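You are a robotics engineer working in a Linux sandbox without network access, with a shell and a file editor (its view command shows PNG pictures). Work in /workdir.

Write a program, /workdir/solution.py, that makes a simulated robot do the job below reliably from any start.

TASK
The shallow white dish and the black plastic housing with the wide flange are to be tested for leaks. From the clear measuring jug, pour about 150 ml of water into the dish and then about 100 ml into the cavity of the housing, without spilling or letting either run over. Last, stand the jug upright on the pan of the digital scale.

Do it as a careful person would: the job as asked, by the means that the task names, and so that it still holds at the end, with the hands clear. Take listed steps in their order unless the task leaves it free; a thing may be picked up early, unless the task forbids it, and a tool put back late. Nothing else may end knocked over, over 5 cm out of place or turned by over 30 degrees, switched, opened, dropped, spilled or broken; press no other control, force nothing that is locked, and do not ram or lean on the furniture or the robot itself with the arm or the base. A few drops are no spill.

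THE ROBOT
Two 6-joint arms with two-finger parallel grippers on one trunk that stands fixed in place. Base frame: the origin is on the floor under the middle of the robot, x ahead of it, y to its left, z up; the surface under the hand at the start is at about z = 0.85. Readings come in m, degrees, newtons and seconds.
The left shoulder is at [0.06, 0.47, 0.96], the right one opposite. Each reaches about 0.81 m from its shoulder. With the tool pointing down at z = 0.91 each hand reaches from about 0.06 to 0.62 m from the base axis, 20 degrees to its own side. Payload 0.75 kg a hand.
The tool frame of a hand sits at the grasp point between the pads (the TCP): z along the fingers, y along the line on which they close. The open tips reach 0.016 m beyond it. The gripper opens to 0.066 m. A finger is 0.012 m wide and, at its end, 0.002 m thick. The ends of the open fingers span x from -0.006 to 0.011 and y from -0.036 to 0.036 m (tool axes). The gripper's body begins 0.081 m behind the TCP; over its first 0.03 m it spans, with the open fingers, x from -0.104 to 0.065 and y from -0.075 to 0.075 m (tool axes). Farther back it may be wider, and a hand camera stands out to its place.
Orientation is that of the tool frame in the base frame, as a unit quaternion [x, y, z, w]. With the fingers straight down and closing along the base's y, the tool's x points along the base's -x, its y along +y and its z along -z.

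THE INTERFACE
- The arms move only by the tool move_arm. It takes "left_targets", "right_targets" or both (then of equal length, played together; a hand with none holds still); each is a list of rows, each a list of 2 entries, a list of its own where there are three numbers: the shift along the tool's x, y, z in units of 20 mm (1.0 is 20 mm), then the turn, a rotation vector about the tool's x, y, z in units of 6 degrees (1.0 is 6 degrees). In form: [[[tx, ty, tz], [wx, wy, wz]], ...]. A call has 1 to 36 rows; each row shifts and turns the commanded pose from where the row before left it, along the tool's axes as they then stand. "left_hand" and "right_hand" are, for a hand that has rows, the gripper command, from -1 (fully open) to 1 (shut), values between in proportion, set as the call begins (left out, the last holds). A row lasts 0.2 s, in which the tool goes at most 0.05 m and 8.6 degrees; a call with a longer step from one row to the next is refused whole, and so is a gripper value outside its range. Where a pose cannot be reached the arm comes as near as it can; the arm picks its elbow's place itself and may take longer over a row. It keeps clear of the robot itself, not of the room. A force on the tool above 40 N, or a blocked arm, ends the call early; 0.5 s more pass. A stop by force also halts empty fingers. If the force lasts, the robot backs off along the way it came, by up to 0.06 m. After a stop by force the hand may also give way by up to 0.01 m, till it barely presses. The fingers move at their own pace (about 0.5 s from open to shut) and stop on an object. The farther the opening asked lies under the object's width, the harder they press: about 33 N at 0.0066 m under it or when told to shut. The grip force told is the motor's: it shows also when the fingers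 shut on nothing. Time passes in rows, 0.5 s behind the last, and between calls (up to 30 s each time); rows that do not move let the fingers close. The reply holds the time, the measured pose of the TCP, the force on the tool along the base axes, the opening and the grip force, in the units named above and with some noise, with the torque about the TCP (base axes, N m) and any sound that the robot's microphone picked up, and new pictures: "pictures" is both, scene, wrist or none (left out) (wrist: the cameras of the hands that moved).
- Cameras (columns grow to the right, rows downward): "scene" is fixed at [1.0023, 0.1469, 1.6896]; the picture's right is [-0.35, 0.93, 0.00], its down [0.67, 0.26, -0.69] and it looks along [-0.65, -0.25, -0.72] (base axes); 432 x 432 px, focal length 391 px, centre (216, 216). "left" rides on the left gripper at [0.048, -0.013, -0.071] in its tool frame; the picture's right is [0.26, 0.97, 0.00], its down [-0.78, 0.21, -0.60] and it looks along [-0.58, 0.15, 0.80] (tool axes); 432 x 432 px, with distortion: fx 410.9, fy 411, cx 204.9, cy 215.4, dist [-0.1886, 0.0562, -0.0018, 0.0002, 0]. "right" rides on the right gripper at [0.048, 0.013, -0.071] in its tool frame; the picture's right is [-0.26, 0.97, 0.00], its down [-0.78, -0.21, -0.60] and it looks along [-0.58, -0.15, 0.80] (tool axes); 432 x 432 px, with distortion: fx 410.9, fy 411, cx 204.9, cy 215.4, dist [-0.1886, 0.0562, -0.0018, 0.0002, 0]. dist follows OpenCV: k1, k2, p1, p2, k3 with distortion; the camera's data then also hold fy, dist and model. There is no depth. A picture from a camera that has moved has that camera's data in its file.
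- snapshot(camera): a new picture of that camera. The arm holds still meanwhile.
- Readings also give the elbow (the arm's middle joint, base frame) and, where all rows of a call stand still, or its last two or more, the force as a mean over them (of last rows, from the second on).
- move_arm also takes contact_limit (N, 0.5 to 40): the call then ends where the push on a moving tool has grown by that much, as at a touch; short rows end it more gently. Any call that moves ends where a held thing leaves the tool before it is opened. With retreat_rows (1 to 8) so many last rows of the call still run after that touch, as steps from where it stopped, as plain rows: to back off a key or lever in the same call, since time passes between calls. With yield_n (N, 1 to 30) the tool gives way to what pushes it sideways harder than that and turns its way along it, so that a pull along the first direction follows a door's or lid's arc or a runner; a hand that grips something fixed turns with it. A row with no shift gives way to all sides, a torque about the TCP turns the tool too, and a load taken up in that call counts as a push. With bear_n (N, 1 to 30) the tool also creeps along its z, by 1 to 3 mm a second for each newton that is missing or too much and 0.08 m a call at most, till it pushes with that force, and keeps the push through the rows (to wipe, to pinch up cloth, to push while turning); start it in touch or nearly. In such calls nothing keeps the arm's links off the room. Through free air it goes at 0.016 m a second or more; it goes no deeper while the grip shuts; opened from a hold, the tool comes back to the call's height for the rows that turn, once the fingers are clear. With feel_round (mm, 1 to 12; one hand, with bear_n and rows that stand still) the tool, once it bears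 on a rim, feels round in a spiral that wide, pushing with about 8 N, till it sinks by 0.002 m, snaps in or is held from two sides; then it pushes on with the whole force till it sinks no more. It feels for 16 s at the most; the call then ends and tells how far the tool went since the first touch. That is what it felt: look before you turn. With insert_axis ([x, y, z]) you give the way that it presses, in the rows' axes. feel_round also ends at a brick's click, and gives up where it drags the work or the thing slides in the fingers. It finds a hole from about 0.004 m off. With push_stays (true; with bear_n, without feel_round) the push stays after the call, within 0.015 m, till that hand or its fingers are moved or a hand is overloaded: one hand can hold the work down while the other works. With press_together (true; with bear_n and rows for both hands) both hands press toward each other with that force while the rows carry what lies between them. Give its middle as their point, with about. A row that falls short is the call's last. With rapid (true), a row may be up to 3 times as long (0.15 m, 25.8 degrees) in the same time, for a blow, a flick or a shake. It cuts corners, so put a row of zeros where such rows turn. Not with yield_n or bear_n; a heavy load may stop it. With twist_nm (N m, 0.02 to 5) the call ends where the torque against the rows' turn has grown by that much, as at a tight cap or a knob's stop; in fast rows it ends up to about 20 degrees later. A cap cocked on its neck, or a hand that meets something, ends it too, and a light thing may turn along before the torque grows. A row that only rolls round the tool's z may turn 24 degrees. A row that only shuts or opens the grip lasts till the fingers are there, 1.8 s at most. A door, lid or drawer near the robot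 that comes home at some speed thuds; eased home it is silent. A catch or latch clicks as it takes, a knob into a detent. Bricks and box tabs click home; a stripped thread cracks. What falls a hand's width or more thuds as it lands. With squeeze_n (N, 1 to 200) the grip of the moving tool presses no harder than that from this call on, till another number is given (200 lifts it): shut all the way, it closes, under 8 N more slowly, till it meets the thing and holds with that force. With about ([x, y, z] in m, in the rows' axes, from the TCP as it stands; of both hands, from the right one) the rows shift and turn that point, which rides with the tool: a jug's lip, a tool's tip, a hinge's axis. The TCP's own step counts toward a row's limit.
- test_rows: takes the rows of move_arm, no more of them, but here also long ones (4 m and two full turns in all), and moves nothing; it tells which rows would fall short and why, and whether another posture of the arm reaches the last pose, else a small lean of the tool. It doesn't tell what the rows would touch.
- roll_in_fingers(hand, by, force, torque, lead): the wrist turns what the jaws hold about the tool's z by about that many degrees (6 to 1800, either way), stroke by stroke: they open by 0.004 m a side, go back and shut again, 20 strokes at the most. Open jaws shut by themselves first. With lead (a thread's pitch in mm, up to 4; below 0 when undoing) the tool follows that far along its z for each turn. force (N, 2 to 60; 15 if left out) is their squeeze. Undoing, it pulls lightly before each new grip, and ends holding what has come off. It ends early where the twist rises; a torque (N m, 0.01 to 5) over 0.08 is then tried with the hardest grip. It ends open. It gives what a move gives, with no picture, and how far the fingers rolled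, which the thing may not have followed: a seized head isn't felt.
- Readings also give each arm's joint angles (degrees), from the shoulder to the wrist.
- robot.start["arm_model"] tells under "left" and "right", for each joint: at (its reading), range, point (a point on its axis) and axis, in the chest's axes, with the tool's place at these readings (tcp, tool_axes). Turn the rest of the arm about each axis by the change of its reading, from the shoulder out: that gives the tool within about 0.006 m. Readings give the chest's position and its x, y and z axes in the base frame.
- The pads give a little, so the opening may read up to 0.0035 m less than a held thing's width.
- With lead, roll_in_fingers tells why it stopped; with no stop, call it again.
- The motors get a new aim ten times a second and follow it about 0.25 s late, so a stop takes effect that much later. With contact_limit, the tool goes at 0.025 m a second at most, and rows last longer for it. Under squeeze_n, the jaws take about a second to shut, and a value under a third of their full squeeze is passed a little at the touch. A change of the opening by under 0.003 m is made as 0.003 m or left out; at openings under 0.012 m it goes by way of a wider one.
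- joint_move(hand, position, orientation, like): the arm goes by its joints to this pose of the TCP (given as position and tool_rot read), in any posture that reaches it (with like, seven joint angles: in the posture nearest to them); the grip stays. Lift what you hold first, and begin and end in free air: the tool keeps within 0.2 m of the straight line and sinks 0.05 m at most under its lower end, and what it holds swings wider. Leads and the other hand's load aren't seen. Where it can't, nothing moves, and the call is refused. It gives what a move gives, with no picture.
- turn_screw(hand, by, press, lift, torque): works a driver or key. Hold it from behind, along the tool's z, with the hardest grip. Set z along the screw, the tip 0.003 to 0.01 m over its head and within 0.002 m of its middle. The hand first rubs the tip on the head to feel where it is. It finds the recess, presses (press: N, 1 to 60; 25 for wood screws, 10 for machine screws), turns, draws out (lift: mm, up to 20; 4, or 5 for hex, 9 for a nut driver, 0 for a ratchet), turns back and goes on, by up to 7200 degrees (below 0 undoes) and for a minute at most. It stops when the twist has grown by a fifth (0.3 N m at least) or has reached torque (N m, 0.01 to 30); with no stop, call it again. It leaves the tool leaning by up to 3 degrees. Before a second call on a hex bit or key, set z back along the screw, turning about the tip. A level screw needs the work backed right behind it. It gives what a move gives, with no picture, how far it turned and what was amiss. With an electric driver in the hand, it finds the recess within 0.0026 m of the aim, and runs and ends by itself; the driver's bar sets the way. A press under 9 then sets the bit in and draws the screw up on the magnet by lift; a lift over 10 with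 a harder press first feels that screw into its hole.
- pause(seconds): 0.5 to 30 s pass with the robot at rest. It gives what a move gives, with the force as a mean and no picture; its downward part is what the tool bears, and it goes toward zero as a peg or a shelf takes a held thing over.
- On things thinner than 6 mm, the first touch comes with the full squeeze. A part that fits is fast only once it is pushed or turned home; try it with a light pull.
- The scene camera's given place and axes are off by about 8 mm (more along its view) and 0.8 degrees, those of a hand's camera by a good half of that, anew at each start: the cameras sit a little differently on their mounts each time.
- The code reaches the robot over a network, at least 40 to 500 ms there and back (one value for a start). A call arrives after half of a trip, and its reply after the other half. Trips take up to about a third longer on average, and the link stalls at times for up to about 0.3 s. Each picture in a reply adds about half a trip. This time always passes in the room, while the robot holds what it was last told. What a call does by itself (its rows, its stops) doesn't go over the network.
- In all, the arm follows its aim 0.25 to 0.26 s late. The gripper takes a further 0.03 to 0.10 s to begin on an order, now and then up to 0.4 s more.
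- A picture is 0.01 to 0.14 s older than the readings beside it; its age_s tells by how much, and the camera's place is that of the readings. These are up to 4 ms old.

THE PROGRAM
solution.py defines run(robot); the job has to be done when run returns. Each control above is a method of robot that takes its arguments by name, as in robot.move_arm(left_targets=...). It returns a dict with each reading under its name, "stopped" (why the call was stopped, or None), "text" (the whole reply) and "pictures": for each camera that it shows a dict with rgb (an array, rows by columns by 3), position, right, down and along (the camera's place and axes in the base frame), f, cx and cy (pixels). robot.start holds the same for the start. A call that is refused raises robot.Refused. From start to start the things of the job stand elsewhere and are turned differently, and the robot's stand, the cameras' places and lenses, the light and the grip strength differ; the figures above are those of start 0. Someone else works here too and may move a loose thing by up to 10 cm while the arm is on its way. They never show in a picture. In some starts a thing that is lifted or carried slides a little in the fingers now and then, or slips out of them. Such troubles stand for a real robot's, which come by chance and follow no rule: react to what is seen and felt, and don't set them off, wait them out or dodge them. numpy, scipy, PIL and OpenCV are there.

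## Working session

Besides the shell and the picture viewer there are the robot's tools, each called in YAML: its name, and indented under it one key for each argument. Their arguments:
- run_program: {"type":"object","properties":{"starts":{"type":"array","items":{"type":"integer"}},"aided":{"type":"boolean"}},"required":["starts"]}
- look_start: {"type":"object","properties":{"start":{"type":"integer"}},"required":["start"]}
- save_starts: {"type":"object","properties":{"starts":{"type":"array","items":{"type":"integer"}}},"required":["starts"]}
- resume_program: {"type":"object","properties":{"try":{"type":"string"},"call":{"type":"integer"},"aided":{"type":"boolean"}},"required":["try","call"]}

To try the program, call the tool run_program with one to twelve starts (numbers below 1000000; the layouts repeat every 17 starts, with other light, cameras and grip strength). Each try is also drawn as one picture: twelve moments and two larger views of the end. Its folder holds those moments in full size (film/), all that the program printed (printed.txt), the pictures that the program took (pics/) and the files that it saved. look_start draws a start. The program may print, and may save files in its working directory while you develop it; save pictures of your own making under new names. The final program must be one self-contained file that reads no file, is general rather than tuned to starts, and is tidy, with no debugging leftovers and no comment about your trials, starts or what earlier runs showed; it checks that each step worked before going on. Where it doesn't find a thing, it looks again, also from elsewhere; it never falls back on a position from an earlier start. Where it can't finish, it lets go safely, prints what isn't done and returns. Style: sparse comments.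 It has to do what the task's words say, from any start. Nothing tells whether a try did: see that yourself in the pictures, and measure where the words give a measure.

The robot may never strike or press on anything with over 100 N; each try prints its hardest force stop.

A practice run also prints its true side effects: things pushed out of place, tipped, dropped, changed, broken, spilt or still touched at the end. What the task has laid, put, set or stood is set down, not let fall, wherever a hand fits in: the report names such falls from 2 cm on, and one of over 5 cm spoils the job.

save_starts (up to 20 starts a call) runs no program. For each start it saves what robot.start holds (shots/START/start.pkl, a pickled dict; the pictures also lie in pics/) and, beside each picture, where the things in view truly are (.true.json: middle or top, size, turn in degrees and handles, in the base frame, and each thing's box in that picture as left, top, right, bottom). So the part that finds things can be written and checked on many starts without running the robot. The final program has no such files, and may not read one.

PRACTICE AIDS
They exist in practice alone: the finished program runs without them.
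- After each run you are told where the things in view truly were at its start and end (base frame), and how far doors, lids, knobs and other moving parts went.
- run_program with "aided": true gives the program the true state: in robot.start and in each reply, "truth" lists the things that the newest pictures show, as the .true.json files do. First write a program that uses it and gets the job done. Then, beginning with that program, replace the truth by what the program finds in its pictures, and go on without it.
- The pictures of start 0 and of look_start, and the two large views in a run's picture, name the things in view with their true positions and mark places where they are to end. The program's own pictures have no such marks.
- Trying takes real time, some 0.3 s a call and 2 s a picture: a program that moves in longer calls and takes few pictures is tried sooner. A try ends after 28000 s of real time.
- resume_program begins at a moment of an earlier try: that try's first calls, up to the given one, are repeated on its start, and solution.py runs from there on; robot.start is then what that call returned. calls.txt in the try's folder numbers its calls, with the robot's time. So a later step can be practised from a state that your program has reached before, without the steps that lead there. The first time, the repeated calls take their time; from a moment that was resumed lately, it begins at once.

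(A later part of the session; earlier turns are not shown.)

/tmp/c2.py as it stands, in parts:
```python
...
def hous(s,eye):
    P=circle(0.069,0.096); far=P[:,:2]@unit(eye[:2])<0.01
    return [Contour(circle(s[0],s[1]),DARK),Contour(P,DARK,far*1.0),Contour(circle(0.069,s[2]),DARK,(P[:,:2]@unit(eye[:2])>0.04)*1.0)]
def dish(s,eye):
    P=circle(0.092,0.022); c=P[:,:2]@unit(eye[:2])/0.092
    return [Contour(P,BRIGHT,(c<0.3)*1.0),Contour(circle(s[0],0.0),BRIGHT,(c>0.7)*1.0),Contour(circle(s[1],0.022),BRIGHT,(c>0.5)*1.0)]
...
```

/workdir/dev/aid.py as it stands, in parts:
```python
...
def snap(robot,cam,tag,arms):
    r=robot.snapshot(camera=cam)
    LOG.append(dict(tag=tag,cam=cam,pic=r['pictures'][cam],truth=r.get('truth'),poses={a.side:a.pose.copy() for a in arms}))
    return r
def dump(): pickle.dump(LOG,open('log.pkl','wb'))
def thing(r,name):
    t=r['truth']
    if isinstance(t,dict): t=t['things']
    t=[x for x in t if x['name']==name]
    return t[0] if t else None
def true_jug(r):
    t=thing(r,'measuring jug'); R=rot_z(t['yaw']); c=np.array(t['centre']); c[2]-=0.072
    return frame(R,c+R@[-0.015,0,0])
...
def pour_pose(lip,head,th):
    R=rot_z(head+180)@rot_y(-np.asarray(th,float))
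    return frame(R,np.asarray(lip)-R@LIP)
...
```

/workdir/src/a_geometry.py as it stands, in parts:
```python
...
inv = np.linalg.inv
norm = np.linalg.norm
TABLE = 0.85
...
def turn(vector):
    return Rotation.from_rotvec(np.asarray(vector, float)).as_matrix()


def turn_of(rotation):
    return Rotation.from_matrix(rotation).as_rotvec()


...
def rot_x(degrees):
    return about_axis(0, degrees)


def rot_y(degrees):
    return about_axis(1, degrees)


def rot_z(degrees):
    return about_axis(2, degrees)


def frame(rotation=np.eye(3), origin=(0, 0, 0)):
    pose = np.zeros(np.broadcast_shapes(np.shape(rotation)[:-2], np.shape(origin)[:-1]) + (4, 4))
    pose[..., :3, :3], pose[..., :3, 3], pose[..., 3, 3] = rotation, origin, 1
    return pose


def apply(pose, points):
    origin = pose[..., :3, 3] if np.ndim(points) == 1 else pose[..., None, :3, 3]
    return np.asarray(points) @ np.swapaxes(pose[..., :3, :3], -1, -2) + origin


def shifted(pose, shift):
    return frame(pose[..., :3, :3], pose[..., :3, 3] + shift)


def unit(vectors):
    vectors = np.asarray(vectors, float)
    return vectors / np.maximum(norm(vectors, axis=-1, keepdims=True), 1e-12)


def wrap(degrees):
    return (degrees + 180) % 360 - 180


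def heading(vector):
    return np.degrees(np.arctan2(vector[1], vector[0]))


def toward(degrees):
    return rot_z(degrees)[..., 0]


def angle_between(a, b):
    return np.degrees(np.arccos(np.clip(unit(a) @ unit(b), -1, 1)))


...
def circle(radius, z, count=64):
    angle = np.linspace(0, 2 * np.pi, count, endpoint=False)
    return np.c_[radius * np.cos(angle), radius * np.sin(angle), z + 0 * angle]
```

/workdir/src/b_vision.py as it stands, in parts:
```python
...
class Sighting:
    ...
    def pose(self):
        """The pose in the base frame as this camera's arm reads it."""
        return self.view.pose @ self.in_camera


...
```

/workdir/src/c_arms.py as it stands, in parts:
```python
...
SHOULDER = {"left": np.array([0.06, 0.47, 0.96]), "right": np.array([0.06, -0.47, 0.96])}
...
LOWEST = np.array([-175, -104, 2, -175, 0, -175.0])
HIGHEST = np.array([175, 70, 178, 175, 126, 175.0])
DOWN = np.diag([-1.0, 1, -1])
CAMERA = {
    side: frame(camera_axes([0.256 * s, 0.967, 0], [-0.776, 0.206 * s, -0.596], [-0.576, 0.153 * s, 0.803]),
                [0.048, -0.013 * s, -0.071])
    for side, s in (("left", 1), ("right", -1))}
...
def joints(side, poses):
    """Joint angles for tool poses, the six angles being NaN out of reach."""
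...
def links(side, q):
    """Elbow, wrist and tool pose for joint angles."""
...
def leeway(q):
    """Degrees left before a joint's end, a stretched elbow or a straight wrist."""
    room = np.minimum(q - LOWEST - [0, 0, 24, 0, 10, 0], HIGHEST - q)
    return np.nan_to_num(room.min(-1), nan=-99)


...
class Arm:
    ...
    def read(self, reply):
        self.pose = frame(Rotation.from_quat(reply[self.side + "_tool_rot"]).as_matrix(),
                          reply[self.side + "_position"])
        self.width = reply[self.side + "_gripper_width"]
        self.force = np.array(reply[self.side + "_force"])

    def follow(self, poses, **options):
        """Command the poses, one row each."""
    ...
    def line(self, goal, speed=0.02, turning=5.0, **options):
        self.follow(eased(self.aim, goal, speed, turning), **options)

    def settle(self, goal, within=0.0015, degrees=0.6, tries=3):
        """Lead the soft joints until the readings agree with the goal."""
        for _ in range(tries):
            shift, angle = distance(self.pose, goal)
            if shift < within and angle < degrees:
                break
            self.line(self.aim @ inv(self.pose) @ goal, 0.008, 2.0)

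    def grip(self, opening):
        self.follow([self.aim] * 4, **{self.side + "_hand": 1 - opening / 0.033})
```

```bash
cd /workdir; cat > src/d_planning.py <<'E'
# ---------------------------------------------------------------- planning

RIM, LIP = np.array([0, 0, 0.144]), np.array([-0.071, 0, 0.144])
JUG_HULL = np.vstack([circle(0.051, 0, 8), circle(0.055, 0.05, 8), circle(0.058, 0.1, 8),
                      circle(0.06, 0.144, 8), [LIP, [0, 0, 0], [0.1, 0, 0.03], [0.1, 0, 0.13]]])
# Balls (x, y, z, radius) that cover a hand, in tool axes.
HAND_HULL = np.array([[x, y * side, z, r] for side in (1, -1) for x, y, z, r in (
    (0, 0.026, 0.008, 0.008), (0, 0.035, -0.04, 0.016), (0.04, 0.03, -0.1, 0.026),
    (0, 0.055, -0.1, 0.022), (-0.078, 0.02, -0.1, 0.028))] + [[0, 0, -0.15, 0.045]])
LINK_RADII = np.r_[HAND_HULL[:, 3], 0.045, 0.04, 0.04, 0.04, 0.05, 0.05]
PLATE = 0.83
# Boxes (low corner, high corner): the robot's base plate, the bench and the rig at its back.
FURNITURE = np.array([[[-1, -1, 0], [0.21, 1, PLATE]], [[0.22, -1, 0], [2, 1, TABLE]],
                      [[-0.14, -0.04, 0], [-0.06, 0.04, 2]], [[0.6, -0.04, 0], [2, 1, 0.98]],
                      [[0.745, -1, 0], [2, 1, 0.95]], [[0.585, -0.7, 0], [0.75, -0.45, 2]],
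                      [[0.64, -0.7, 1.14], [0.8, -0.25, 2]]])


def arm_hull(side, q):
    elbow, wrist, tool = links(side, q)
    rest = [wrist + share * (elbow - wrist) for share in (0, 0.25, 0.5, 0.75, 1)]
    rest.append((elbow + SHOULDER[side]) / 2)
    return np.concatenate([apply(tool, HAND_HULL[:, :3]), np.stack(rest, -2)], -2)


class Room:
    """What an arm must keep clear of: furniture, drums (x, y, radius, top) and balls."""

    def __init__(self, side, drums, balls):
        self.side, self.drums, self.balls = side, drums, balls

    def gap(self, points, radii=0.0):
        points = points.astype(np.float32)
        x, y, z = np.moveaxis(points, -1, 0)
        gaps = [np.maximum(np.hypot(x - cx, y - cy) - radius, z - top) for cx, cy, radius, top in self.drums]
        for low, high in FURNITURE:
            beyond = [np.maximum(a - v, v - b) for v, a, b in zip((x, y, z), low, high)]
            gaps.append(np.maximum(np.maximum(beyond[0], beyond[1]), beyond[2]))
        gaps += [np.sqrt((x - cx) ** 2 + (y - cy) ** 2 + (z - cz) ** 2) - radius - 0.02
                 for cx, cy, cz, radius in self.balls]
        return (np.min(gaps, 0) - radii).min(-1)

    def safety(self, q, jug=None):
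        """1 with room to spare, under 0 where a posture is barred."""
        gap = self.gap(arm_hull(self.side, np.nan_to_num(q)), LINK_RADII)
        if jug is not None:
            gap = np.minimum(gap, self.gap(apply(jug, JUG_HULL)))
        return np.minimum(np.minimum(leeway(q) / 15, gap / 0.03), 1)

    def safety_along(self, tools, jug=None):
        """The same for runs of tool poses, which must not make a joint jump."""
        q = joints(self.side, tools)
        jumps = np.nan_to_num(np.abs(np.diff(q, axis=-2, prepend=q[..., :1, :]))).max(-1)
        return np.minimum(self.safety(q, jug), (60 - jumps) / 15)


def bezier(corners, share):
    s = share[:, None]
    return np.hstack([(1 - s) ** 3, 3 * s * (1 - s) ** 2, 3 * s * s * (1 - s), s ** 3]) @ corners


def route(start, goals, spread, safety):
    """Corners of a smooth, safe and short curve from start to one of the goals, or None."""
    random = np.random.default_rng(0)
    best, lowest = None, np.inf
    for goal in goals:
        straight = centre = np.linspace(start, goal, 4)
        for width in (0, 1.0, 0.7, 0.4):
            corners = np.repeat(centre[None], 80 if width else 1, 0)
            corners[1:, 1:3] += random.normal(size=corners[1:, 1:3].shape) * spread * width
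            safe = safety(bezier(corners, np.linspace(0, 1, 25)))
            floor = np.minimum(0.15, safe[:, [0, -1]].min(1) - 0.1)
            detour = norm((corners - straight) / spread, axis=(1, 2))
            cost = np.mean((1 - safe) ** 2, 1) + 0.02 * detour + 5 * np.maximum(floor - safe.min(1), 0)
            index = np.argmin(cost)
            centre = corners[index]
            total = cost[index] + 0.03 * norm((goal - start) / spread)
            if safe[index].min() > floor[index] and total < lowest:
                best, lowest = centre, total
            if np.mean((1 - safe[index]) ** 2) < 0.03 and safe[index].min() > floor[index]:
                break
    return best


def paced(poses_at, speed, turning):
    """Poses along a curve, a row apart, that start and end gently."""
    share = np.linspace(0, 1, 101)
    poses = poses_at(share)
    steps = inv(poses[:-1]) @ poses[1:]
    rows = np.maximum(norm(steps[:, :3, 3], axis=1) / speed,
                      np.degrees(norm(turn_of(steps[:, :3, :3]), axis=1)) / turning)
    rows = np.r_[0, np.cumsum(rows + 1e-6)]
    count = int(rows[-1]) + 4
    ramp = np.minimum(np.minimum(np.arange(1, count + 1), np.arange(count, 0, -1)), 4)
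    return poses_at(np.interp(np.cumsum(ramp) / ramp.sum() * rows[-1], rows, share))


def jug_at(state):
    """Jug poses from x and y of the rim's middle, the foot's lowest z, yaw, roll and tilt."""
    x, y, low, yaw, roll, tilt = np.moveaxis(state, -1, 0)
    rotation = rot_z(yaw) @ rot_x(roll) @ rot_y(-tilt)
    top = rotation @ RIM
    dip = 0.051 * norm(rotation[..., 2, :2], axis=-1)
    return frame(rotation, np.stack([x - top[..., 0], y - top[..., 1], low + dip], -1))


def state_of(jug):
    yaw, roll, pitch = Rotation.from_matrix(jug[:3, :3]).as_euler("ZXY", degrees=True)
    return np.r_[apply(jug, RIM)[:2], jug[2, 3] - 0.051 * norm(jug[2, :2]), yaw, roll, -pitch]


def rim_grip(around, lean):
    """The tool in the jug's axes as it pinches the wall beside the handle, leaning toward the spout."""
    side = np.sign(around)
    rotation = rot_z(around) @ rot_y(4.3) @ rot_x(-side * lean) @ rot_z(-90 * side) @ DOWN
    middle = rot_z(around) @ [0.0568, 0, 0.123]
    return frame(rotation, middle + (0.022 / np.cos(np.radians(lean)) - 0.016) * rotation[:, 2])


def aimed(side, eye, target, roll):
    """Tool poses that put the hand's camera at eye, looking at target."""
    along = unit(target - eye)
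    down = unit([0, 0, 1] - along * along[..., 2:])
    axes = np.stack([np.cross(down, along), down, along], -1)
    return frame(axes @ rot_z(roll), eye) @ inv(CAMERA[side])
E
cat > dev/e6.py <<'E'
def run(robot):
    R=Arm(robot,'right'); L=Arm(robot,'left'); arms=(R,L); other={R:L,L:R}
    r0=robot.start; dish=np.array(thing(r0,'weighing dish')['centre']); hous=np.array(thing(r0,'plastic housing')['centre']); pan=np.array(thing(r0,'digital scale pan')['top'])
    S=dict(J=true_jug(r0),held=None,G=None)
    def room(a,jug=True,alone=False):
        dr=[(*dish[:2],0.094,0.872),(*hous[:2],0.075,0.95),(pan[0],pan[1]-0.018,0.13,0.87)]
        o=other[a]; balls=[] if alone else list(np.c_[arm_hull(o.side,joints(o.side,o.aim)),LINK_RADII])
        if S['held'] is None and jug: dr.append((*apply(S['J'],[0.015,0,0])[:2],0.085,S['J'][2,3]+0.145))
        if S['held'] is o: balls+=[(*apply(o.aim@inv(S['G']),[0,0,z]),0.075) for z in (0.04,0.11)]
        return Room(a.side,dr,balls)
    def trav(a,goal,**k):
        rm=room(a); c=route(joints(a.side,a.aim),[joints(a.side,goal)],np.array([15,20,20,20,20,20.]),rm.safety)
        a.follow(paced(lambda s:links(a.side,bezier(c,s))[2],0.045,8),**k)
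    def carry(a,Jg):
        G=S['G']; rm=room(a); s0=state_of(a.aim@inv(G)); s1=state_of(Jg); s1[3]=s0[3]+wrap(s1[3]-s0[3]); s2=s1.copy(); s2[3]-=360*np.sign(s1[3]-s0[3])
        def safe(st):
            J=jug_at(st); return np.minimum(rm.safety_along(J@G,J),(max(s0[5],s1[5])+16-np.abs(st[...,5]))/15)
        c=route(s0,[s1,s2],np.array([.08,.08,.05,30,1e-3,10]),safe); print('carry',safe(bezier(c,np.linspace(0,1,25))).min())
        a.follow(paced(lambda s:jug_at(bezier(c,s))@G,0.025,6))
    def rep(a,tag,r=None):
        r=r or robot.pause(seconds=0.5); t=thing(r,'measuring jug'); Jn=a.pose@inv(S['G'])
        if t is None: print(tag,'no truth'); return r
        print(tag,'c',t['centre'],'yaw',t['yaw'],'tilt',t['tilt'],'h',np.round(np.array(t['handles'][0])-t['centre'],3),'| nom',apply(Jn,[0.015,0,0.072]).round(3),'yaw %.0f tilt %.1f'%(heading(Jn[:3,0]),angle_between(Jn[:3,2],[0,0,1])),'w',a.width); return r
    def pour_poses(c,top,rad,short,head,th):
        t=np.radians(th); dep=(0.144*np.cos(t)-0.02*np.sin(t))*np.minimum(1,rad/(0.144*np.sin(t)))
        return pour_pose(np.r_[c[:2],0]+short+np.c_[0*th,0*th,top+0.022+np.maximum(dep,0.005)],head,th)
    def plan(a,c,top,rad,grips):
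        best=(-99,)
        for G in grips:
            for head in range(0,360,10):
                short=0.015*unit(np.r_[SHOULDER[a.side][:2]-c[:2],0]) if rad>0.1 else -0.012*toward(head)
                P=pour_poses(c,top,rad,short,head,np.arange(52,84,4.)); s=room(a,False,True).safety_along(P@G,P); s=s.min()+0.3*s.mean()
                if s>best[0]: best=(s,G,head,short)
        print('plan',best[0],best[2]); return best[1:]
    def pick(a,G):
        T=S['J']@G; up=shifted(T,[0,0,0.07]); trav(a,up,**{a.side+'_hand':-0.5}); a.settle(up,tries=1)
        a.line(shifted(a.aim,[0,0,-0.07]),0.015); a.follow([a.aim]*4,**{a.side+'_hand':1}); S.update(held=a,G=G)
        a.line(shifted(a.aim,[0,0,0.065]),0.012); rep(a,'lifted')
    def put(a,J):
        carry(a,shifted(J,[0,0,0.05])); r=snap(robot,'scene','over',arms); t=thing(r,'measuring jug')
        a.line(shifted(a.aim,np.r_[(apply(J,[0.015,0,0])-t['centre'])[:2],J[2,3]-t['foot_top_z'][0]-0.014]),0.008); rep(a,'down')
        a.grip(0.05); a.line(shifted(a.aim,[0,0,0.08])); r=rep(a,'free'); S.update(held=None,J=true_jug(r))
    def view(a,at,P,want,dist=(0.36,0.42),els=(25,35,45)):
        c=np.array([(az,el,d,ro) for az in range(0,360,10) for el in els for d in dist for ro in (-45,-20,0,20,45)])
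        eye=at+c[:,2:3]*(rot_z(c[:,0])@rot_y(-c[:,1]))[...,0]; T=aimed(a.side,eye,at,c[:,3])
        s=room(a).safety(joints(a.side,T))-np.min(np.abs(wrap(c[:,:1]-np.array(want))),1)/60-np.abs(c[:,3])/200-c[:,2]
        s[room(a).safety(joints(a.side,T))<0.2]=-9
        i=np.argmax(s); print('view',c[i],s[i]); return T[i]
    def pour(a,c,top,rad,head,short,ths):
        o=other[a]; G=S['G']; PP=lambda th:pour_poses(c,top,rad,short,head,np.array([th],float))[0]
        carry(a,PP(50)); mid=apply(PP(65),[-0.02,0,0.09])-[0,0,0.02]
        trav(o,view(o,mid,None,[head+100,head-100])); rep(a,'hover',snap(robot,o.side,'hover',arms))
        t=thing(robot.pause(seconds=0.5),'measuring jug')
        ex=unit(np.array(t['handles'][0])-t['centre']); ez=np.r_[-unit(ex[:2])*np.sin(np.radians(t['tilt'])),np.cos(np.radians(t['tilt']))]
        ex=unit(ex-ez*(ex@ez)); lip=t['centre']+ex*(-0.086)+ez*0.072; off=apply(PP(50),LIP)-lip; dth=50-t['tilt']; print('lip off',off,dth)
        for th in ths:
            a.line(shifted(PP(th+dth),off)@G,0.01,2.0); rep(a,'th %d'%th,snap(robot,o.side,'th%d'%th,arms))
            if th==ths[-1]: a.follow([a.aim]*10); rep(a,'end',snap(robot,o.side,'end',arms)); snap(robot,'scene','end',arms); snap(robot,a.side,'end',arms)
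        a.line(shifted(PP(50),off)@G,0.015,4); rep(a,'back',snap(robot,o.side,'back',arms))
        trav(o,park(o))
    park=lambda a:frame(rot_z(0)@DOWN,[0.28,0.42*np.sign(SHOULDER[a.side][1]),1.15])
    def best_place(a,xyz,G,also=None):
        Js=frame(rot_z(np.arange(0,360,10.)),xyz); up=shifted(Js,[0,0,0.07]); s=room(a,False,True).safety(joints(a.side,up@G),up)
        if also: s=np.minimum(s,room(also[0],False,True).safety(joints(also[0].side,up@also[1])))
        s=s-0.002*np.abs(joints(a.side,up@G)[:,5]-joints(a.side,a.aim)[5]); s=np.nan_to_num(s,nan=-9)
        print('place',s.max()); return Js[np.argmax(s)] if s.max()>-0.1 else None
    trav(L,park(L))
    grips=[G for G in (rim_grip(p,l) for p in (-34,34) for l in (0,15)) if room(R,False).safety(joints('right',shifted(S['J']@G,[0,0,0.07])))>0.2]
    G,head,short=plan(R,dish,0.872,0.2,grips)
    trav(R,view(R,apply(S['J'],[0,0,0.07]),None,[heading(S['J'][:3,0]@np.eye(3))+0*G[0,3]+heading(G[:3,0])],(0.33,),(55,65))); snap(robot,'right','look',arms)
    pick(R,G)
    pour(R,dish,0.872,0.2,head,short,[58,62,66,70])
    GL,headL,shortL=plan(L,hous,0.95,0.09,[rim_grip(p,l) for p in (-34,34) for l in (0,)])
    put(R,best_place(R,[0.11,0,PLATE],G,(L,GL))); trav(R,park(R))
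    trav(L,view(L,apply(S['J'],[0,0,0.07]),None,[heading((S['J']@GL)[:3,0])],(0.33,),(55,65))); snap(robot,'left','look',arms)
    pick(L,GL)
    pour(L,hous,0.95,0.09,headL,shortL,[66,70,74,77])
    J=best_place(L,pan,GL)
    put(L,J if J is not None else best_place(L,[0.11,0,PLATE],GL)); 
    trav(L,view(L,apply(S['J'],[0,-0.03,0.04]),None,[90],(0.35,),(55,65))); snap(robot,'left','final',arms); snap(robot,'scene','final',arms)
    dump()
E
cat > dev/fake.py <<'E'
import pickle,json,sys,time
class Fake:
    class Refused(Exception): pass
    def __init__(s,n):
        s.start=pickle.load(open(f'/workdir/shots/{n}/start.pkl','rb'))
        s.things={x['name']:x for c in ('left','right','scene') for x in json.load(open(f'/workdir/shots/{n}/pics/000_{c}.true.json'))['things']}
        s.start['truth']=list(s.things.values()); s.t=0; s.held=None
        s.T={h:frame(Rotation.from_quat(s.start[h+'_tool_rot']).as_matrix(),s.start[h+'_position']) for h in('left','right')}
        s.J=true_jug(s.start); s.w={'left':.066,'right':.066}
    def reply(s):
        j=dict(s.things['measuring jug'],centre=apply(s.J,[0.015,0,0.072]).round(3).tolist(),yaw=round(heading(s.J[:3,0])),tilt=round(angle_between(s.J[:3,2],[0,0,1])),handles=[apply(s.J,[0.095,0,0.08])],foot_top_z=[state_of(s.J)[2],1])
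        r=dict(stopped=None,text='',time_s=s.t,truth=[j]+[v for k,v in s.things.items() if k!='measuring jug'],pictures=s.start['pictures'])
        for h,T in s.T.items(): r.update({h+'_tool_rot':Rotation.from_matrix(T[:3,:3]).as_quat(),h+'_position':T[:3,3],h+'_gripper_width':s.w[h],h+'_force':[0,0,0],h+'_grip_force':0})
        return r
    def snapshot(s,camera): s.t+=0.4; return s.reply()
    def pause(s,seconds): s.t+=seconds+0.4; return s.reply()
    def move_arm(s,**k):
        for h in s.T:
            if h+'_hand' in k:
                if k[h+'_hand']>0.9: s.held=(h,inv(s.T[h])@s.J); s.w[h]=0.003
                else:
                    s.w[h]=0.033*(1-k[h+'_hand'])
                    if s.held and s.held[0]==h: s.held=None; s.J[2,3]+=0.014
            rows=k.get(h+'_targets',[]); assert len(rows)<=36
            for t,w in rows:
                assert norm(t)<=2.5 and norm(w)*6<=8.6,(t,w)
                s.T[h]=s.T[h]@frame(turn(np.radians(w)*6),np.array(t)*0.02); s.t+=0.2
                q=joints(h,s.T[h])
                if not (np.all(q>=LOWEST) and np.all(q<=HIGHEST)): print('LIMIT',h,q)
            if s.held and s.held[0]==h: s.J=s.T[h]@s.held[1]
        s.t+=0.9; return s.reply()
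E
cat src/a_geometry.py src/c_arms.py src/d_planning.py dev/aid.py dev/e6.py > solution.py
cat > /tmp/f.py <<'E'
import sys,os
os.chdir('/tmp')
exec(open('/workdir/solution.py').read()); exec(open('/workdir/dev/fake.py').read())
for n in sys.argv[1:]:
    print('=====',n); f=Fake(n); t=time.time(); run(f); print('robot time',f.t,'cpu',time.time()-t)
E
python3 /tmp/f.py 9 13 5 2>&1 | cut -c1-150 | grep -v '^th '
```

```text
===== 9
plan 0.6090726441439188 130
view [240.    55.     0.33   0.  ] 0.6558490901814036
lifted c [0.387, -0.292, 0.987] yaw 6 tilt 0 h [0.08  0.008 0.008] | nom [ 0.387 -0.292  0.987] yaw 6 tilt 0.0 w 0.003
carry 0.28210019231106476
view [160.    25.     0.42 -20.  ] -0.6866666666666668
hover c [0.655, -0.174, 0.991] yaw -50 tilt 50 h [ 0.029 -0.035  0.066] | nom [ 0.655 -0.174  0.991] yaw -50 tilt 50.0 w 0.003
lip off [-0.0009 -0.001  -0.0002] 0
end c [0.645, -0.165, 0.98] yaw -50 tilt 70 h [ 0.013 -0.015  0.078] | nom [ 0.645 -0.165  0.98 ] yaw -50 tilt 70.0 w 0.003
back c [0.654, -0.175, 0.991] yaw -50 tilt 50 h [ 0.029 -0.035  0.066] | nom [ 0.654 -0.175  0.991] yaw -50 tilt 50.0 w 0.003
plan 1.1922734948992733 180
place 0.9890770778852367
carry 0.37741037748343115
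down c [0.125, -0.0, 0.888] yaw 0 tilt 0 h [ 0.08  -0.     0.008] | nom [ 0.125 -0.     0.888] yaw 0 tilt 0.0 w 0.003
free c [0.125, -0.0, 0.902] yaw 0 tilt 0 h [ 0.08  -0.     0.008] | nom [ 0.125 -0.     0.968] yaw 0 tilt 0.0 w 0.05
view [120.    55.     0.33   0.  ] 0.6033333333333328
lifted c [0.125, -0.0, 0.967] yaw 0 tilt 0 h [ 0.08  -0.     0.008] | nom [ 0.125 -0.     0.967] yaw -0 tilt 0.0 w 0.003
carry 1.0
view [270.    25.     0.42 -45.  ] 0.1883333333333334
hover c [0.468, 0.32, 1.055] yaw 0 tilt 50 h [ 0.046 -0.     0.066] | nom [0.468 0.32  1.055] yaw -0 tilt 50.0 w 0.003
lip off [ 0.0004 -0.     -0.0004] 0
end c [0.448, 0.32, 1.047] yaw 0 tilt 77 h [ 0.01 -0.    0.08] | nom [0.448 0.32  1.047] yaw -0 tilt 77.0 w 0.003
back c [0.469, 0.32, 1.054] yaw 0 tilt 50 h [ 0.045 -0.     0.067] | nom [0.469 0.32  1.054] yaw -0 tilt 50.0 w 0.003
place 0.5855352575645902
carry 0.8124391237894695
down c [0.327, -0.033, 0.926] yaw 80 tilt 0 h [0.014 0.078 0.008] | nom [ 0.327 -0.033  0.926] yaw 80 tilt 0.0 w 0.003
free c [0.327, -0.033, 0.94] yaw 80 tilt 0 h [0.014 0.078 0.008] | nom [ 0.327 -0.033  1.006] yaw 80 tilt 0.0 w 0.05
view [90.   55.    0.35 20.  ] 0.55
robot time 133.90000000000072 cpu 0.6312341690063477
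===== 13
plan 1.1253992049455217 290
view [ 30.    55.     0.33 -20.  ] 0.489182423514737
lifted c [0.33, -0.34, 0.987] yaw -100 tilt 0 h [-0.014 -0.079  0.008] | nom [ 0.33  -0.34   0.987] yaw -100 tilt 0.0 w 0.003
carry 0.22600126201920337
view [190.    25.     0.36 -20.  ] 0.54
hover c [0.485, 0.031, 0.991] yaw 110 tilt 50 h [-0.016  0.043  0.066] | nom [0.485 0.031 0.991] yaw 110 tilt 50.0 w 0.003
lip off [-0.0005 -0.0001 -0.0002] 0
end c [0.489, 0.018, 0.98] yaw 110 tilt 70 h [-0.007  0.019  0.078] | nom [0.489 0.018 0.98 ] yaw 110 tilt 70.0 w 0.003
back c [0.484, 0.031, 0.991] yaw 110 tilt 50 h [-0.015  0.042  0.066] | nom [0.484 0.031 0.991] yaw 110 tilt 50.0 w 0.003
plan 1.1922734960714962 200
place 0.9961686669388744
carry 0.6275097529093425
down c [0.095, 0.002, 0.888] yaw 170 tilt 0 h [-0.078  0.014  0.008] | nom [0.095 0.002 0.888] yaw 170 tilt 0.0 w 0.003
free c [0.095, 0.002, 0.902] yaw 170 tilt 0 h [-0.078  0.014  0.008] | nom [0.095 0.002 0.968] yaw 170 tilt 0.0 w 0.05
view [350.    65.     0.33  20.  ] -0.3633333333333334
lifted c [0.095, 0.002, 0.967] yaw 170 tilt 0 h [-0.078  0.014  0.008] | nom [0.095 0.002 0.967] yaw 170 tilt 0.0 w 0.003
carry 0.8336305618286133
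view [280.    25.     0.36 -45.  ] 0.04892233086504283
hover c [0.437, 0.297, 1.054] yaw 20 tilt 50 h [0.042 0.015 0.067] | nom [0.437 0.297 1.055] yaw 20 tilt 50.0 w 0.003
lip off [ 0.0004 -0.0011  0.0006] 0
end c [0.418, 0.288, 1.048] yaw 20 tilt 77 h [0.009 0.004 0.08 ] | nom [0.418 0.289 1.048] yaw 20 tilt 77.0 w 0.003
back c [0.437, 0.295, 1.055] yaw 20 tilt 50 h [0.043 0.016 0.066] | nom [0.437 0.296 1.055] yaw 20 tilt 50.0 w 0.003
place 0.9515635339983355
carry 0.9551846855004635
down c [0.337, -0.002, 0.926] yaw 40 tilt 0 h [0.061 0.051 0.008] | nom [ 0.337 -0.002  0.926] yaw 40 tilt 0.0 w 0.003
free c [0.337, -0.002, 0.94] yaw 40 tilt 0 h [0.061 0.051 0.008] | nom [ 0.337 -0.002  1.006] yaw 40 tilt 0.0 w 0.05
view [90.   55.    0.35 20.  ] 0.55
robot time 148.1000000000003 cpu 0.765289306640625
===== 5
plan 1.1873680869738261 120
view [150.    55.     0.33   0.  ] 0.6058490901814035
lifted c [0.364, -0.318, 0.987] yaw -81 tilt 0 h [ 0.013 -0.079  0.008] | nom [ 0.364 -0.318  0.987] yaw -81 tilt 0.0 w 0.003
carry 0.8836989291955949
view [150.    25.     0.42   0.  ] -0.5866666666666667
hover c [0.613, -0.229, 0.991] yaw -60 tilt 50 h [ 0.022 -0.039  0.066] | nom [ 0.613 -0.229  0.991] yaw -60 tilt 50.0 w 0.003
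lip off [-0.0006 -0.0003 -0.0002] 0
end c [0.605, -0.218, 0.98] yaw -60 tilt 70 h [ 0.01  -0.017  0.078] | nom [ 0.605 -0.218  0.98 ] yaw -60 tilt 70.0 w 0.003
back c [0.612, -0.229, 0.991] yaw -60 tilt 50 h [ 0.023 -0.04   0.066] | nom [ 0.612 -0.229  0.991] yaw -60 tilt 50.0 w 0.003
plan 1.1922734883570445 190
place 0.9879377751254993
carry 0.5980412165323894
down c [0.124, -0.005, 0.888] yaw -20 tilt 0 h [ 0.075 -0.028  0.008] | nom [ 0.124 -0.005  0.888] yaw -20 tilt 0.0 w 0.003
free c [0.124, -0.005, 0.902] yaw -20 tilt 0 h [ 0.075 -0.028  0.008] | nom [ 0.124 -0.005  0.968] yaw -20 tilt 0.0 w 0.05
view [100.    55.     0.33   0.  ] 0.6033333333333333
lifted c [0.124, -0.005, 0.967] yaw -20 tilt 0 h [ 0.075 -0.028  0.008] | nom [ 0.124 -0.005  0.967] yaw -20 tilt 0.0 w 0.003
carry 0.8114377657572429
view [270.    25.     0.42 -45.  ] 0.02166666666666678
hover c [0.491, 0.319, 1.055] yaw 10 tilt 50 h [0.044 0.008 0.066] | nom [0.491 0.319 1.055] yaw 10 tilt 50.0 w 0.003
lip off [-0.0005  0.0006 -0.0004] 0
end c [0.47, 0.316, 1.048] yaw 10 tilt 77 h [0.01  0.002 0.08 ] | nom [0.469 0.316 1.047] yaw 10 tilt 77.0 w 0.003
back c [0.49, 0.32, 1.054] yaw 10 tilt 50 h [0.045 0.008 0.067] | nom [0.49  0.32  1.054] yaw 10 tilt 50.0 w 0.003
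place 0.8605166138234451
carry 0.7089603300626756
down c [0.332, -0.016, 0.926] yaw 60 tilt 0 h [0.04  0.069 0.008] | nom [ 0.332 -0.016  0.926] yaw 60 tilt 0.0 w 0.003
free c [0.332, -0.016, 0.94] yaw 60 tilt 0 h [0.04  0.069 0.008] | nom [ 0.332 -0.016  1.006] yaw 60 tilt 0.0 w 0.05
view [90.   55.    0.35 20.  ] 0.55
robot time 131.70000000000084 cpu 0.6563243865966797
```

run_program:
  starts: [9,13,5]
  aided: true

```text
start 9: the program crashed; ended at 26 s after 14 calls; force stops 1, the hardest at 40 N; side effects: jug tipped; jug is still touched; jug does not stay where it was left; picture: runs/007_start9/film.png
truly, at the start (base frame, m): measuring jug middle [0.387, -0.292, 0.922], turned 6.0 degrees; weighing dish middle [0.596, -0.081, 0.861], turned -100.0 degrees; plastic housing middle [0.346, 0.32, 0.9], turned -118.0 degrees; digital scale pan top [0.325, -0.048, 0.868], turned 0.0 degrees; digital scale middle [0.325, -0.066, 0.859], turned 0.0 degrees; digital scale tare button middle [0.38, -0.152, 0.869], slid to -0.0 (shut 0.0, open 0.002)
truly, at the end (base frame, m): measuring jug middle [0.653, -0.169, 0.956], turned -47.0 degrees; weighing dish middle [0.596, -0.081, 0.861], turned -100.0 degrees; plastic housing middle [0.346, 0.32, 0.9], turned -118.0 degrees; digital scale pan top [0.325, -0.048, 0.868], turned 0.0 degrees; twelfth chain link middle [0.774, -0.165, 0.861], turned to -0.0 degrees (shut -4.0, open 46.0); last chain link middle [0.774, -0.195, 0.861], turned to -0.0 degrees (shut -4.0, open 46.0); eleventh chain link middle [0.774, -0.135, 0.861], turned to -0.0 degrees (shut -4.0, open 46.0); digital scale middle [0.325, -0.066, 0.859], turned 0.0 degrees; tenth chain link middle [0.774, -0.105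, 0.861], turned to 0.0 degrees (shut -4.0, open 46.0); first chain link middle [0.774, -0.015, 0.933], turned to 1.5 degrees (shut -4.0, open 46.0); ninth chain link middle [0.774, -0.075, 0.861], turned to 0.0 degrees (shut -4.0, open 46.0); digital scale tare button middle [0.38, -0.152, 0.869], slid to -0.0 (shut 0.0, open 0.002); eighth chain link middle [0.774, -0.045, 0.861], turned to 0.0 degrees (shut -4.0, open 46.0); second chain link middle [0.774, 0.015, 0.933], turned to -1.7 degrees (shut -4.0, open 46.0); seventh chain link middle [0.774, -0.015, 0.861], turned to -0.0 degrees (shut -4.0, open 46.0); third chain link middle [0.774, 0.041, 0.923], turned to 44.4 degrees (shut -4.0, open 46.0)
truly, parts that move: digital scale tare button slides from 0 (shut) to 2 (open) mm: -0 at the start, -0 to -0 on the way, -0 at the end; last chain link turns from -4 (shut) to 46 (open) degrees: -0 at the start, -0 to -0 on the way, -0 at the end; twelfth chain link turns from -4 (shut) to 46 (open) degrees: -0 at the start, -0 to -0 on the way, -0 at the end; tenth chain link turns from -4 (shut) to 46 (open) degrees: 0 at the start, 0 to 0 on the way, 0 at the end; ninth chain link turns from -4 (shut) to 46 (open) degrees: 0 at the start, 0 to 0 on the way, 0 at the end; first chain link turns from -4 (shut) to 46 (open) degrees: 1.5 at the start, 1.5 to 1.5 on the way, 1.5 at the end; second chain link turns from -4 (shut) to 46 (open) degrees: -1.7 at the start, -1.7 to -1.7 on the way, -1.7 at the end; eighth chain link turns from -4 (shut) to 46 (open) degrees: 0 at the start, 0 to 0 on the way, 0 at the end
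plan 0.6090726441439188 130
view [240.    55.     0.33   0.  ] 0.6558490901814036
lifted c [0.39, -0.295, 0.964] yaw 5.0 tilt 2 h [0.08  0.007 0.004] | nom [ 0.388 -0.291  0.968] yaw 6 tilt 2.5 w 0.0027
carry 0.28210019231106476
view [160.    25.     0.42 -20.  ] -0.6866666666666668
hover c [0.656, -0.17, 0.991] yaw -52.0 tilt 53 h [ 0.026 -0.034  0.069] | nom [ 0.652 -0.174  0.979] yaw -48 tilt 48.6 w 0.0027
lip off [-0.0058 -0.0066  0.0056] -3
Traceback (most recent call last):
  File "solution.py", line 447, in run
    pour(R,dish,0.872,0.2,head,short,[58,62,66,70])
    ~~~~^^^^^^^^^^^^^^^^^^^^^^^^^^^^^^^^^^^^^^^^^^^
  File "solution.py", line 432, in pour
    a.line(shifted(PP(th+dth),off)@G,0.01,2.0); rep(a,'th %d'%th,snap(robot,o.side,'th%d'%th,arms))
    ~~~~~~^^^^^^^^^^^^^^^^^^^^^^^^^^^^^^^^^^^^
  File "solution.py", line 193, in line
    self.follow(eased(self.aim, goal, speed, turning), **options)
    ~~~~~~~~~~~^^^^^^^^^^^^^^^^^^^^^^^^^^^^^^^^^^^^^^^^^^^^^^^^^^
  File "solution.py", line 190, in follow
    raise Blocked(f"the {self.side} arm was stopped ({reply['stopped'] or 'out of reach'})")
<run_path>.Blocked: the right arm was stopped (stopped in row 4 (right hand): the force on the tool passed its limit at 40 N (the readings are from after the stop); the commanded pose is now the measured one)

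start 13: the program ran to its end; ended at 152 s after 75 calls; force stops 0; side effects: none; picture: runs/007_start13/film.png
truly, at the start (base frame, m): measuring jug middle [0.33, -0.34, 0.922], turned -100.0 degrees; weighing dish middle [0.534, -0.063, 0.861], turned -176.0 degrees; plastic housing middle [0.322, 0.255, 0.9], turned 144.0 degrees; digital scale pan top [0.325, -0.012, 0.868], turned 0.0 degrees; digital scale tare button middle [0.38, -0.116, 0.869], slid to -0.0 (shut 0.0, open 0.002); digital scale middle [0.325, -0.03, 0.859], turned 0.0 degrees
truly, at the end (base frame, m): measuring jug middle [0.335, -0.011, 0.94], turned 36.0 degrees; weighing dish middle [0.534, -0.063, 0.861], turned -176.0 degrees; plastic housing middle [0.322, 0.255, 0.9], turned 144.0 degrees; digital scale middle [0.325, -0.03, 0.859], turned 0.0 degrees; digital scale tare button middle [0.38, -0.116, 0.869], slid to -0.0 (shut 0.0, open 0.002); gauge button middle [0.54, -0.705, 0.915], slid to -0.0 (shut 0.0, open 0.004)
truly, parts that move: digital scale tare button slides from 0 (shut) to 2 (open) mm: -0 at the start, -0 to -0 on the way, -0 at the end; last chain link turns from -4 (shut) to 46 (open) degrees: -0 at the start, -0 to -0 on the way, -0 at the end; twelfth chain link turns from -4 (shut) to 46 (open) degrees: -0 at the start, -0 to -0 on the way, -0 at the end; eleventh chain link turns from -4 (shut) to 46 (open) degrees: -0 at the start, -0 to -0 on the way, -0 at the end; tenth chain link turns from -4 (shut) to 46 (open) degrees: 0 at the start, 0 to 0 on the way, 0 at the end; first chain link turns from -4 (shut) to 46 (open) degrees: 1.5 at the start, 1.5 to 1.5 on the way, 1.5 at the end; ninth chain link turns from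 -4 (shut) to 46 (open) degrees: 0 at the start, 0 to 0 on the way, 0 at the end; second chain link turns from -4 (shut) to 46 (open) degrees: -1.7 at the start, -1.7 to -1.7 on the way, -1.7 at the end
t 58 h [-0.011  0.035  0.072] | nom [0.497 0.024 0.999] yaw 110 tilt 60.4 w 0.0025
th 62 c [0.49, 0.03, 0.984] yaw 108.0 tilt 62 h [-0.009  0.03   0.075] | nom [0.498 0.023 0.997] yaw 110 tilt 64.4 w 0.0025
th 66 c [0.491, 0.028, 0.982] yaw 108.0 tilt 66 h [-0.008  0.025  0.076] | nom [0.5   0.02  0.995] yaw 110 tilt 68.1 w 0.0025
th 70 c [0.491, 0.025, 0.979] yaw 107.0 tilt 70 h [-0.006  0.02   0.078] | nom [0.501 0.016 0.992] yaw 110 tilt 72.5 w 0.0025
end c [0.491, 0.025, 0.978] yaw 107.0 tilt 70 h [-0.006  0.019  0.078] | nom [0.501 0.016 0.991] yaw 110 tilt 72.6 w 0.0025
back c [0.491, 0.033, 0.989] yaw 108.0 tilt 48 h [-0.015  0.046  0.065] | nom [0.496 0.028 1.001] yaw 109 tilt 50.0 w 0.0025
plan 1.1922734960714962 200
place 0.9965175453559834
carry 0.6724933783213298
down c [0.095, 0.004, 0.909] yaw 170.0 tilt 1 h [-0.08   0.014  0.005] | nom [0.091 0.004 0.917] yaw 170 tilt 0.3 w 0.0025
free c [0.096, 0.003, 0.905] yaw 170.0 tilt 0 h [-0.079  0.015  0.008] | nom [0.089 0.002 0.979] yaw 170 tilt 2.2 w 0.0498
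view [350.    65.     0.33  20.  ] -0.3633333333333334
lifted c [0.088, -0.001, 0.957] yaw 167.0 tilt 3 h [-0.078  0.019  0.011] | nom [0.096 0.004 0.959] yaw 170 tilt 1.2 w 0.0025
carry 0.7493178049723308
view [280.    25.     0.36 -45.  ] 0.04892233086504283
hover c [0.433, 0.294, 1.038] yaw 16.0 tilt 47 h [0.048 0.014 0.064] | nom [0.437 0.294 1.046] yaw 19 tilt 48.8 w 0.0025
lip off [ 0.0071 -0.0037  0.0108] 3
th 66 c [0.428, 0.29, 1.041] yaw 14.0 tilt 64 h [0.027 0.006 0.075] | nom [0.431 0.288 1.052] yaw 19 tilt 67.7 w 0.0025
th 70 c [0.424, 0.291, 1.041] yaw 13.0 tilt 68 h [0.023 0.004 0.078] | nom [0.428 0.287 1.053] yaw 20 tilt 71.9 w 0.0025
th 74 c [0.42, 0.291, 1.044] yaw 14.0 tilt 72 h [0.017 0.003 0.079] | nom [0.423 0.286 1.057] yaw 22 tilt 75.7 w 0.0025
th 77 c [0.416, 0.292, 1.047] yaw 12.0 tilt 75 h [0.013 0.002 0.079] | nom [0.419 0.285 1.061] yaw 25 tilt 79.1 w 0.0025
end c [0.416, 0.292, 1.046] yaw 12.0 tilt 75 h [0.013 0.002 0.08 ] | nom [0.418 0.286 1.06 ] yaw 24 tilt 79.1 w 0.0025
back c [0.437, 0.292, 1.056] yaw 17.0 tilt 47 h [0.047 0.014 0.064] | nom [0.44  0.293 1.063] yaw 20 tilt 49.5 w 0.0023
place 0.9479229145980366
carry 0.7409294446309408
down c [0.336, -0.008, 0.942] yaw 37.0 tilt 3 h [0.064 0.049 0.004] | nom [ 0.342 -0.002  0.941] yaw 40 tilt 0.8 w 0.0025
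free c [0.335, -0.011, 0.94] yaw 36.0 tilt 0 h [0.065 0.048 0.008] | nom [ 0.34  -0.001  1.013] yaw 40 tilt 0.5 w 0.0504
view [90.   55.    0.35 20.  ] 0.55

start 5: the program ran to its end; ended at 128 s after 73 calls; force stops 0; side effects: none; picture: runs/007_start5/film.png
truly, at the start (base frame, m): measuring jug middle [0.364, -0.318, 0.922], turned -81.0 degrees; weighing dish middle [0.57, -0.125, 0.861], turned -17.0 degrees; plastic housing middle [0.37, 0.298, 0.9], turned -46.0 degrees; digital scale pan top [0.325, -0.029, 0.868], turned 0.0 degrees; digital scale tare button middle [0.38, -0.133, 0.869], slid to -0.0 (shut 0.0, open 0.002); digital scale middle [0.325, -0.047, 0.859], turned 0.0 degrees
truly, at the end (base frame, m): measuring jug middle [0.332, -0.02, 0.94], turned 61.0 degrees; weighing dish middle [0.57, -0.125, 0.861], turned -17.0 degrees; plastic housing middle [0.37, 0.298, 0.9], turned -46.0 degrees; digital scale pan top [0.325, -0.029, 0.868], turned 0.0 degrees; digital scale middle [0.325, -0.047, 0.859], turned 0.0 degrees; digital scale tare button middle [0.38, -0.133, 0.869], slid to -0.0 (shut 0.0, open 0.002)
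truly, parts that move: digital scale tare button slides from 0 (shut) to 2 (open) mm: -0 at the start, -0 to -0 on the way, -0 at the end; last chain link turns from -4 (shut) to 46 (open) degrees: -0 at the start, -0 to -0 on the way, -0 at the end; twelfth chain link turns from -4 (shut) to 46 (open) degrees: -0 at the start, -0 to -0 on the way, -0 at the end; eleventh chain link turns from -4 (shut) to 46 (open) degrees: -0 at the start, -0 to -0 on the way, -0 at the end; tenth chain link turns from -4 (shut) to 46 (open) degrees: 0 at the start, 0 to 0 on the way, 0 at the end; first chain link turns from -4 (shut) to 46 (open) degrees: 1.5 at the start, 1.5 to 1.5 on the way, 1.5 at the end; ninth chain link turns from -4 (shut) to 46 (open) degrees: 0 at the start, 0 to 0 on the way, 0 at the end; eighth chain link turns from -4 (shut) to 46 (open) degrees: 0 at the start, 0 to 0 on the way, 0 at the end
0.026 -0.029  0.07 ] | nom [ 0.629 -0.207  0.992] yaw -57 tilt 60.5 w 0.0027
th 62 c [0.626, -0.215, 0.978] yaw -49.0 tilt 61 h [ 0.024 -0.025  0.073] | nom [ 0.628 -0.203  0.993] yaw -58 tilt 64.5 w 0.0027
th 66 c [0.624, -0.215, 0.974] yaw -47.0 tilt 65 h [ 0.021 -0.019  0.075] | nom [ 0.626 -0.202  0.987] yaw -57 tilt 68.8 w 0.0027
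th 70 c [0.624, -0.211, 0.976] yaw -47.0 tilt 69 h [ 0.018 -0.016  0.077] | nom [ 0.625 -0.198  0.989] yaw -58 tilt 72.5 w 0.0027
end c [0.624, -0.211, 0.975] yaw -46.0 tilt 69 h [ 0.017 -0.016  0.077] | nom [ 0.624 -0.197  0.989] yaw -58 tilt 72.6 w 0.0025
back c [0.629, -0.217, 0.96] yaw -50.0 tilt 47 h [ 0.033 -0.039  0.063] | nom [ 0.632 -0.209  0.975] yaw -56 tilt 50.1 w 0.0025
plan 1.1922734883570445 190
place 0.9951433538162386
carry 0.5591306808196772
down c [0.122, -0.001, 0.907] yaw -6.0 tilt 6 h [ 0.081 -0.008  0.   ] | nom [0.135 0.003 0.921] yaw -10 tilt 1.4 w 0.0025
free c [0.116, -0.005, 0.905] yaw -6.0 tilt 0 h [ 0.08  -0.008  0.008] | nom [ 0.134 -0.001  0.973] yaw -10 tilt 1.9 w 0.0502
view [120.    55.     0.33   0.  ] 0.6366666666666667
lifted c [0.123, 0.0, 0.947] yaw -3.0 tilt 6 h [ 0.079 -0.006  0.013] | nom [ 0.115 -0.006  0.954] yaw -6 tilt 1.9 w 0.0034
carry 0.8126179377237956
view [270.    25.     0.42 -45.  ] 0.02166666666666678
hover c [0.491, 0.32, 1.045] yaw 7.0 tilt 50 h [0.045 0.005 0.066] | nom [0.49  0.318 1.04 ] yaw 10 tilt 47.5 w 0.0034
lip off [ 0.0003 -0.0053  0.0096] 0
th 66 c [0.483, 0.304, 1.056] yaw 5.0 tilt 67 h [0.024 0.002 0.077] | nom [0.482 0.313 1.047] yaw 9 tilt 64.2 w 0.0034
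th 70 c [0.479, 0.299, 1.058] yaw 6.0 tilt 72 h [0.018 0.001 0.079] | nom [0.479 0.311 1.047] yaw 10 tilt 68.4 w 0.0034
th 74 c [0.475, 0.295, 1.059] yaw 5.0 tilt 76 h [0.013 0.    0.08 ] | nom [0.476 0.309 1.047] yaw 9 tilt 72.5 w 0.0034
th 77 c [0.47, 0.292, 1.061] yaw 5.0 tilt 79 h [0.009 0.001 0.08 ] | nom [0.472 0.309 1.049] yaw 10 tilt 75.4 w 0.0032
end c [0.47, 0.292, 1.06] yaw 5.0 tilt 79 h [0.009 0.001 0.081] | nom [0.472 0.309 1.049] yaw 10 tilt 75.5 w 0.0032
back c [0.488, 0.316, 1.067] yaw 9.0 tilt 52 h [0.043 0.006 0.068] | nom [0.487 0.314 1.061] yaw 11 tilt 49.5 w 0.0032
place 0.8599127345305713
carry 0.823883756173761
down c [0.332, -0.02, 0.94] yaw 61.0 tilt 0 h [0.038 0.07  0.008] | nom [ 0.336 -0.018  0.944] yaw 60 tilt 0.3 w 0.0034
free c [0.332, -0.02, 0.94] yaw 61.0 tilt 0 h [0.038 0.07  0.008] | nom [ 0.333 -0.016  1.022] yaw 60 tilt 0.1 w 0.0498
view [90.   55.    0.35 20.  ] 0.55
```

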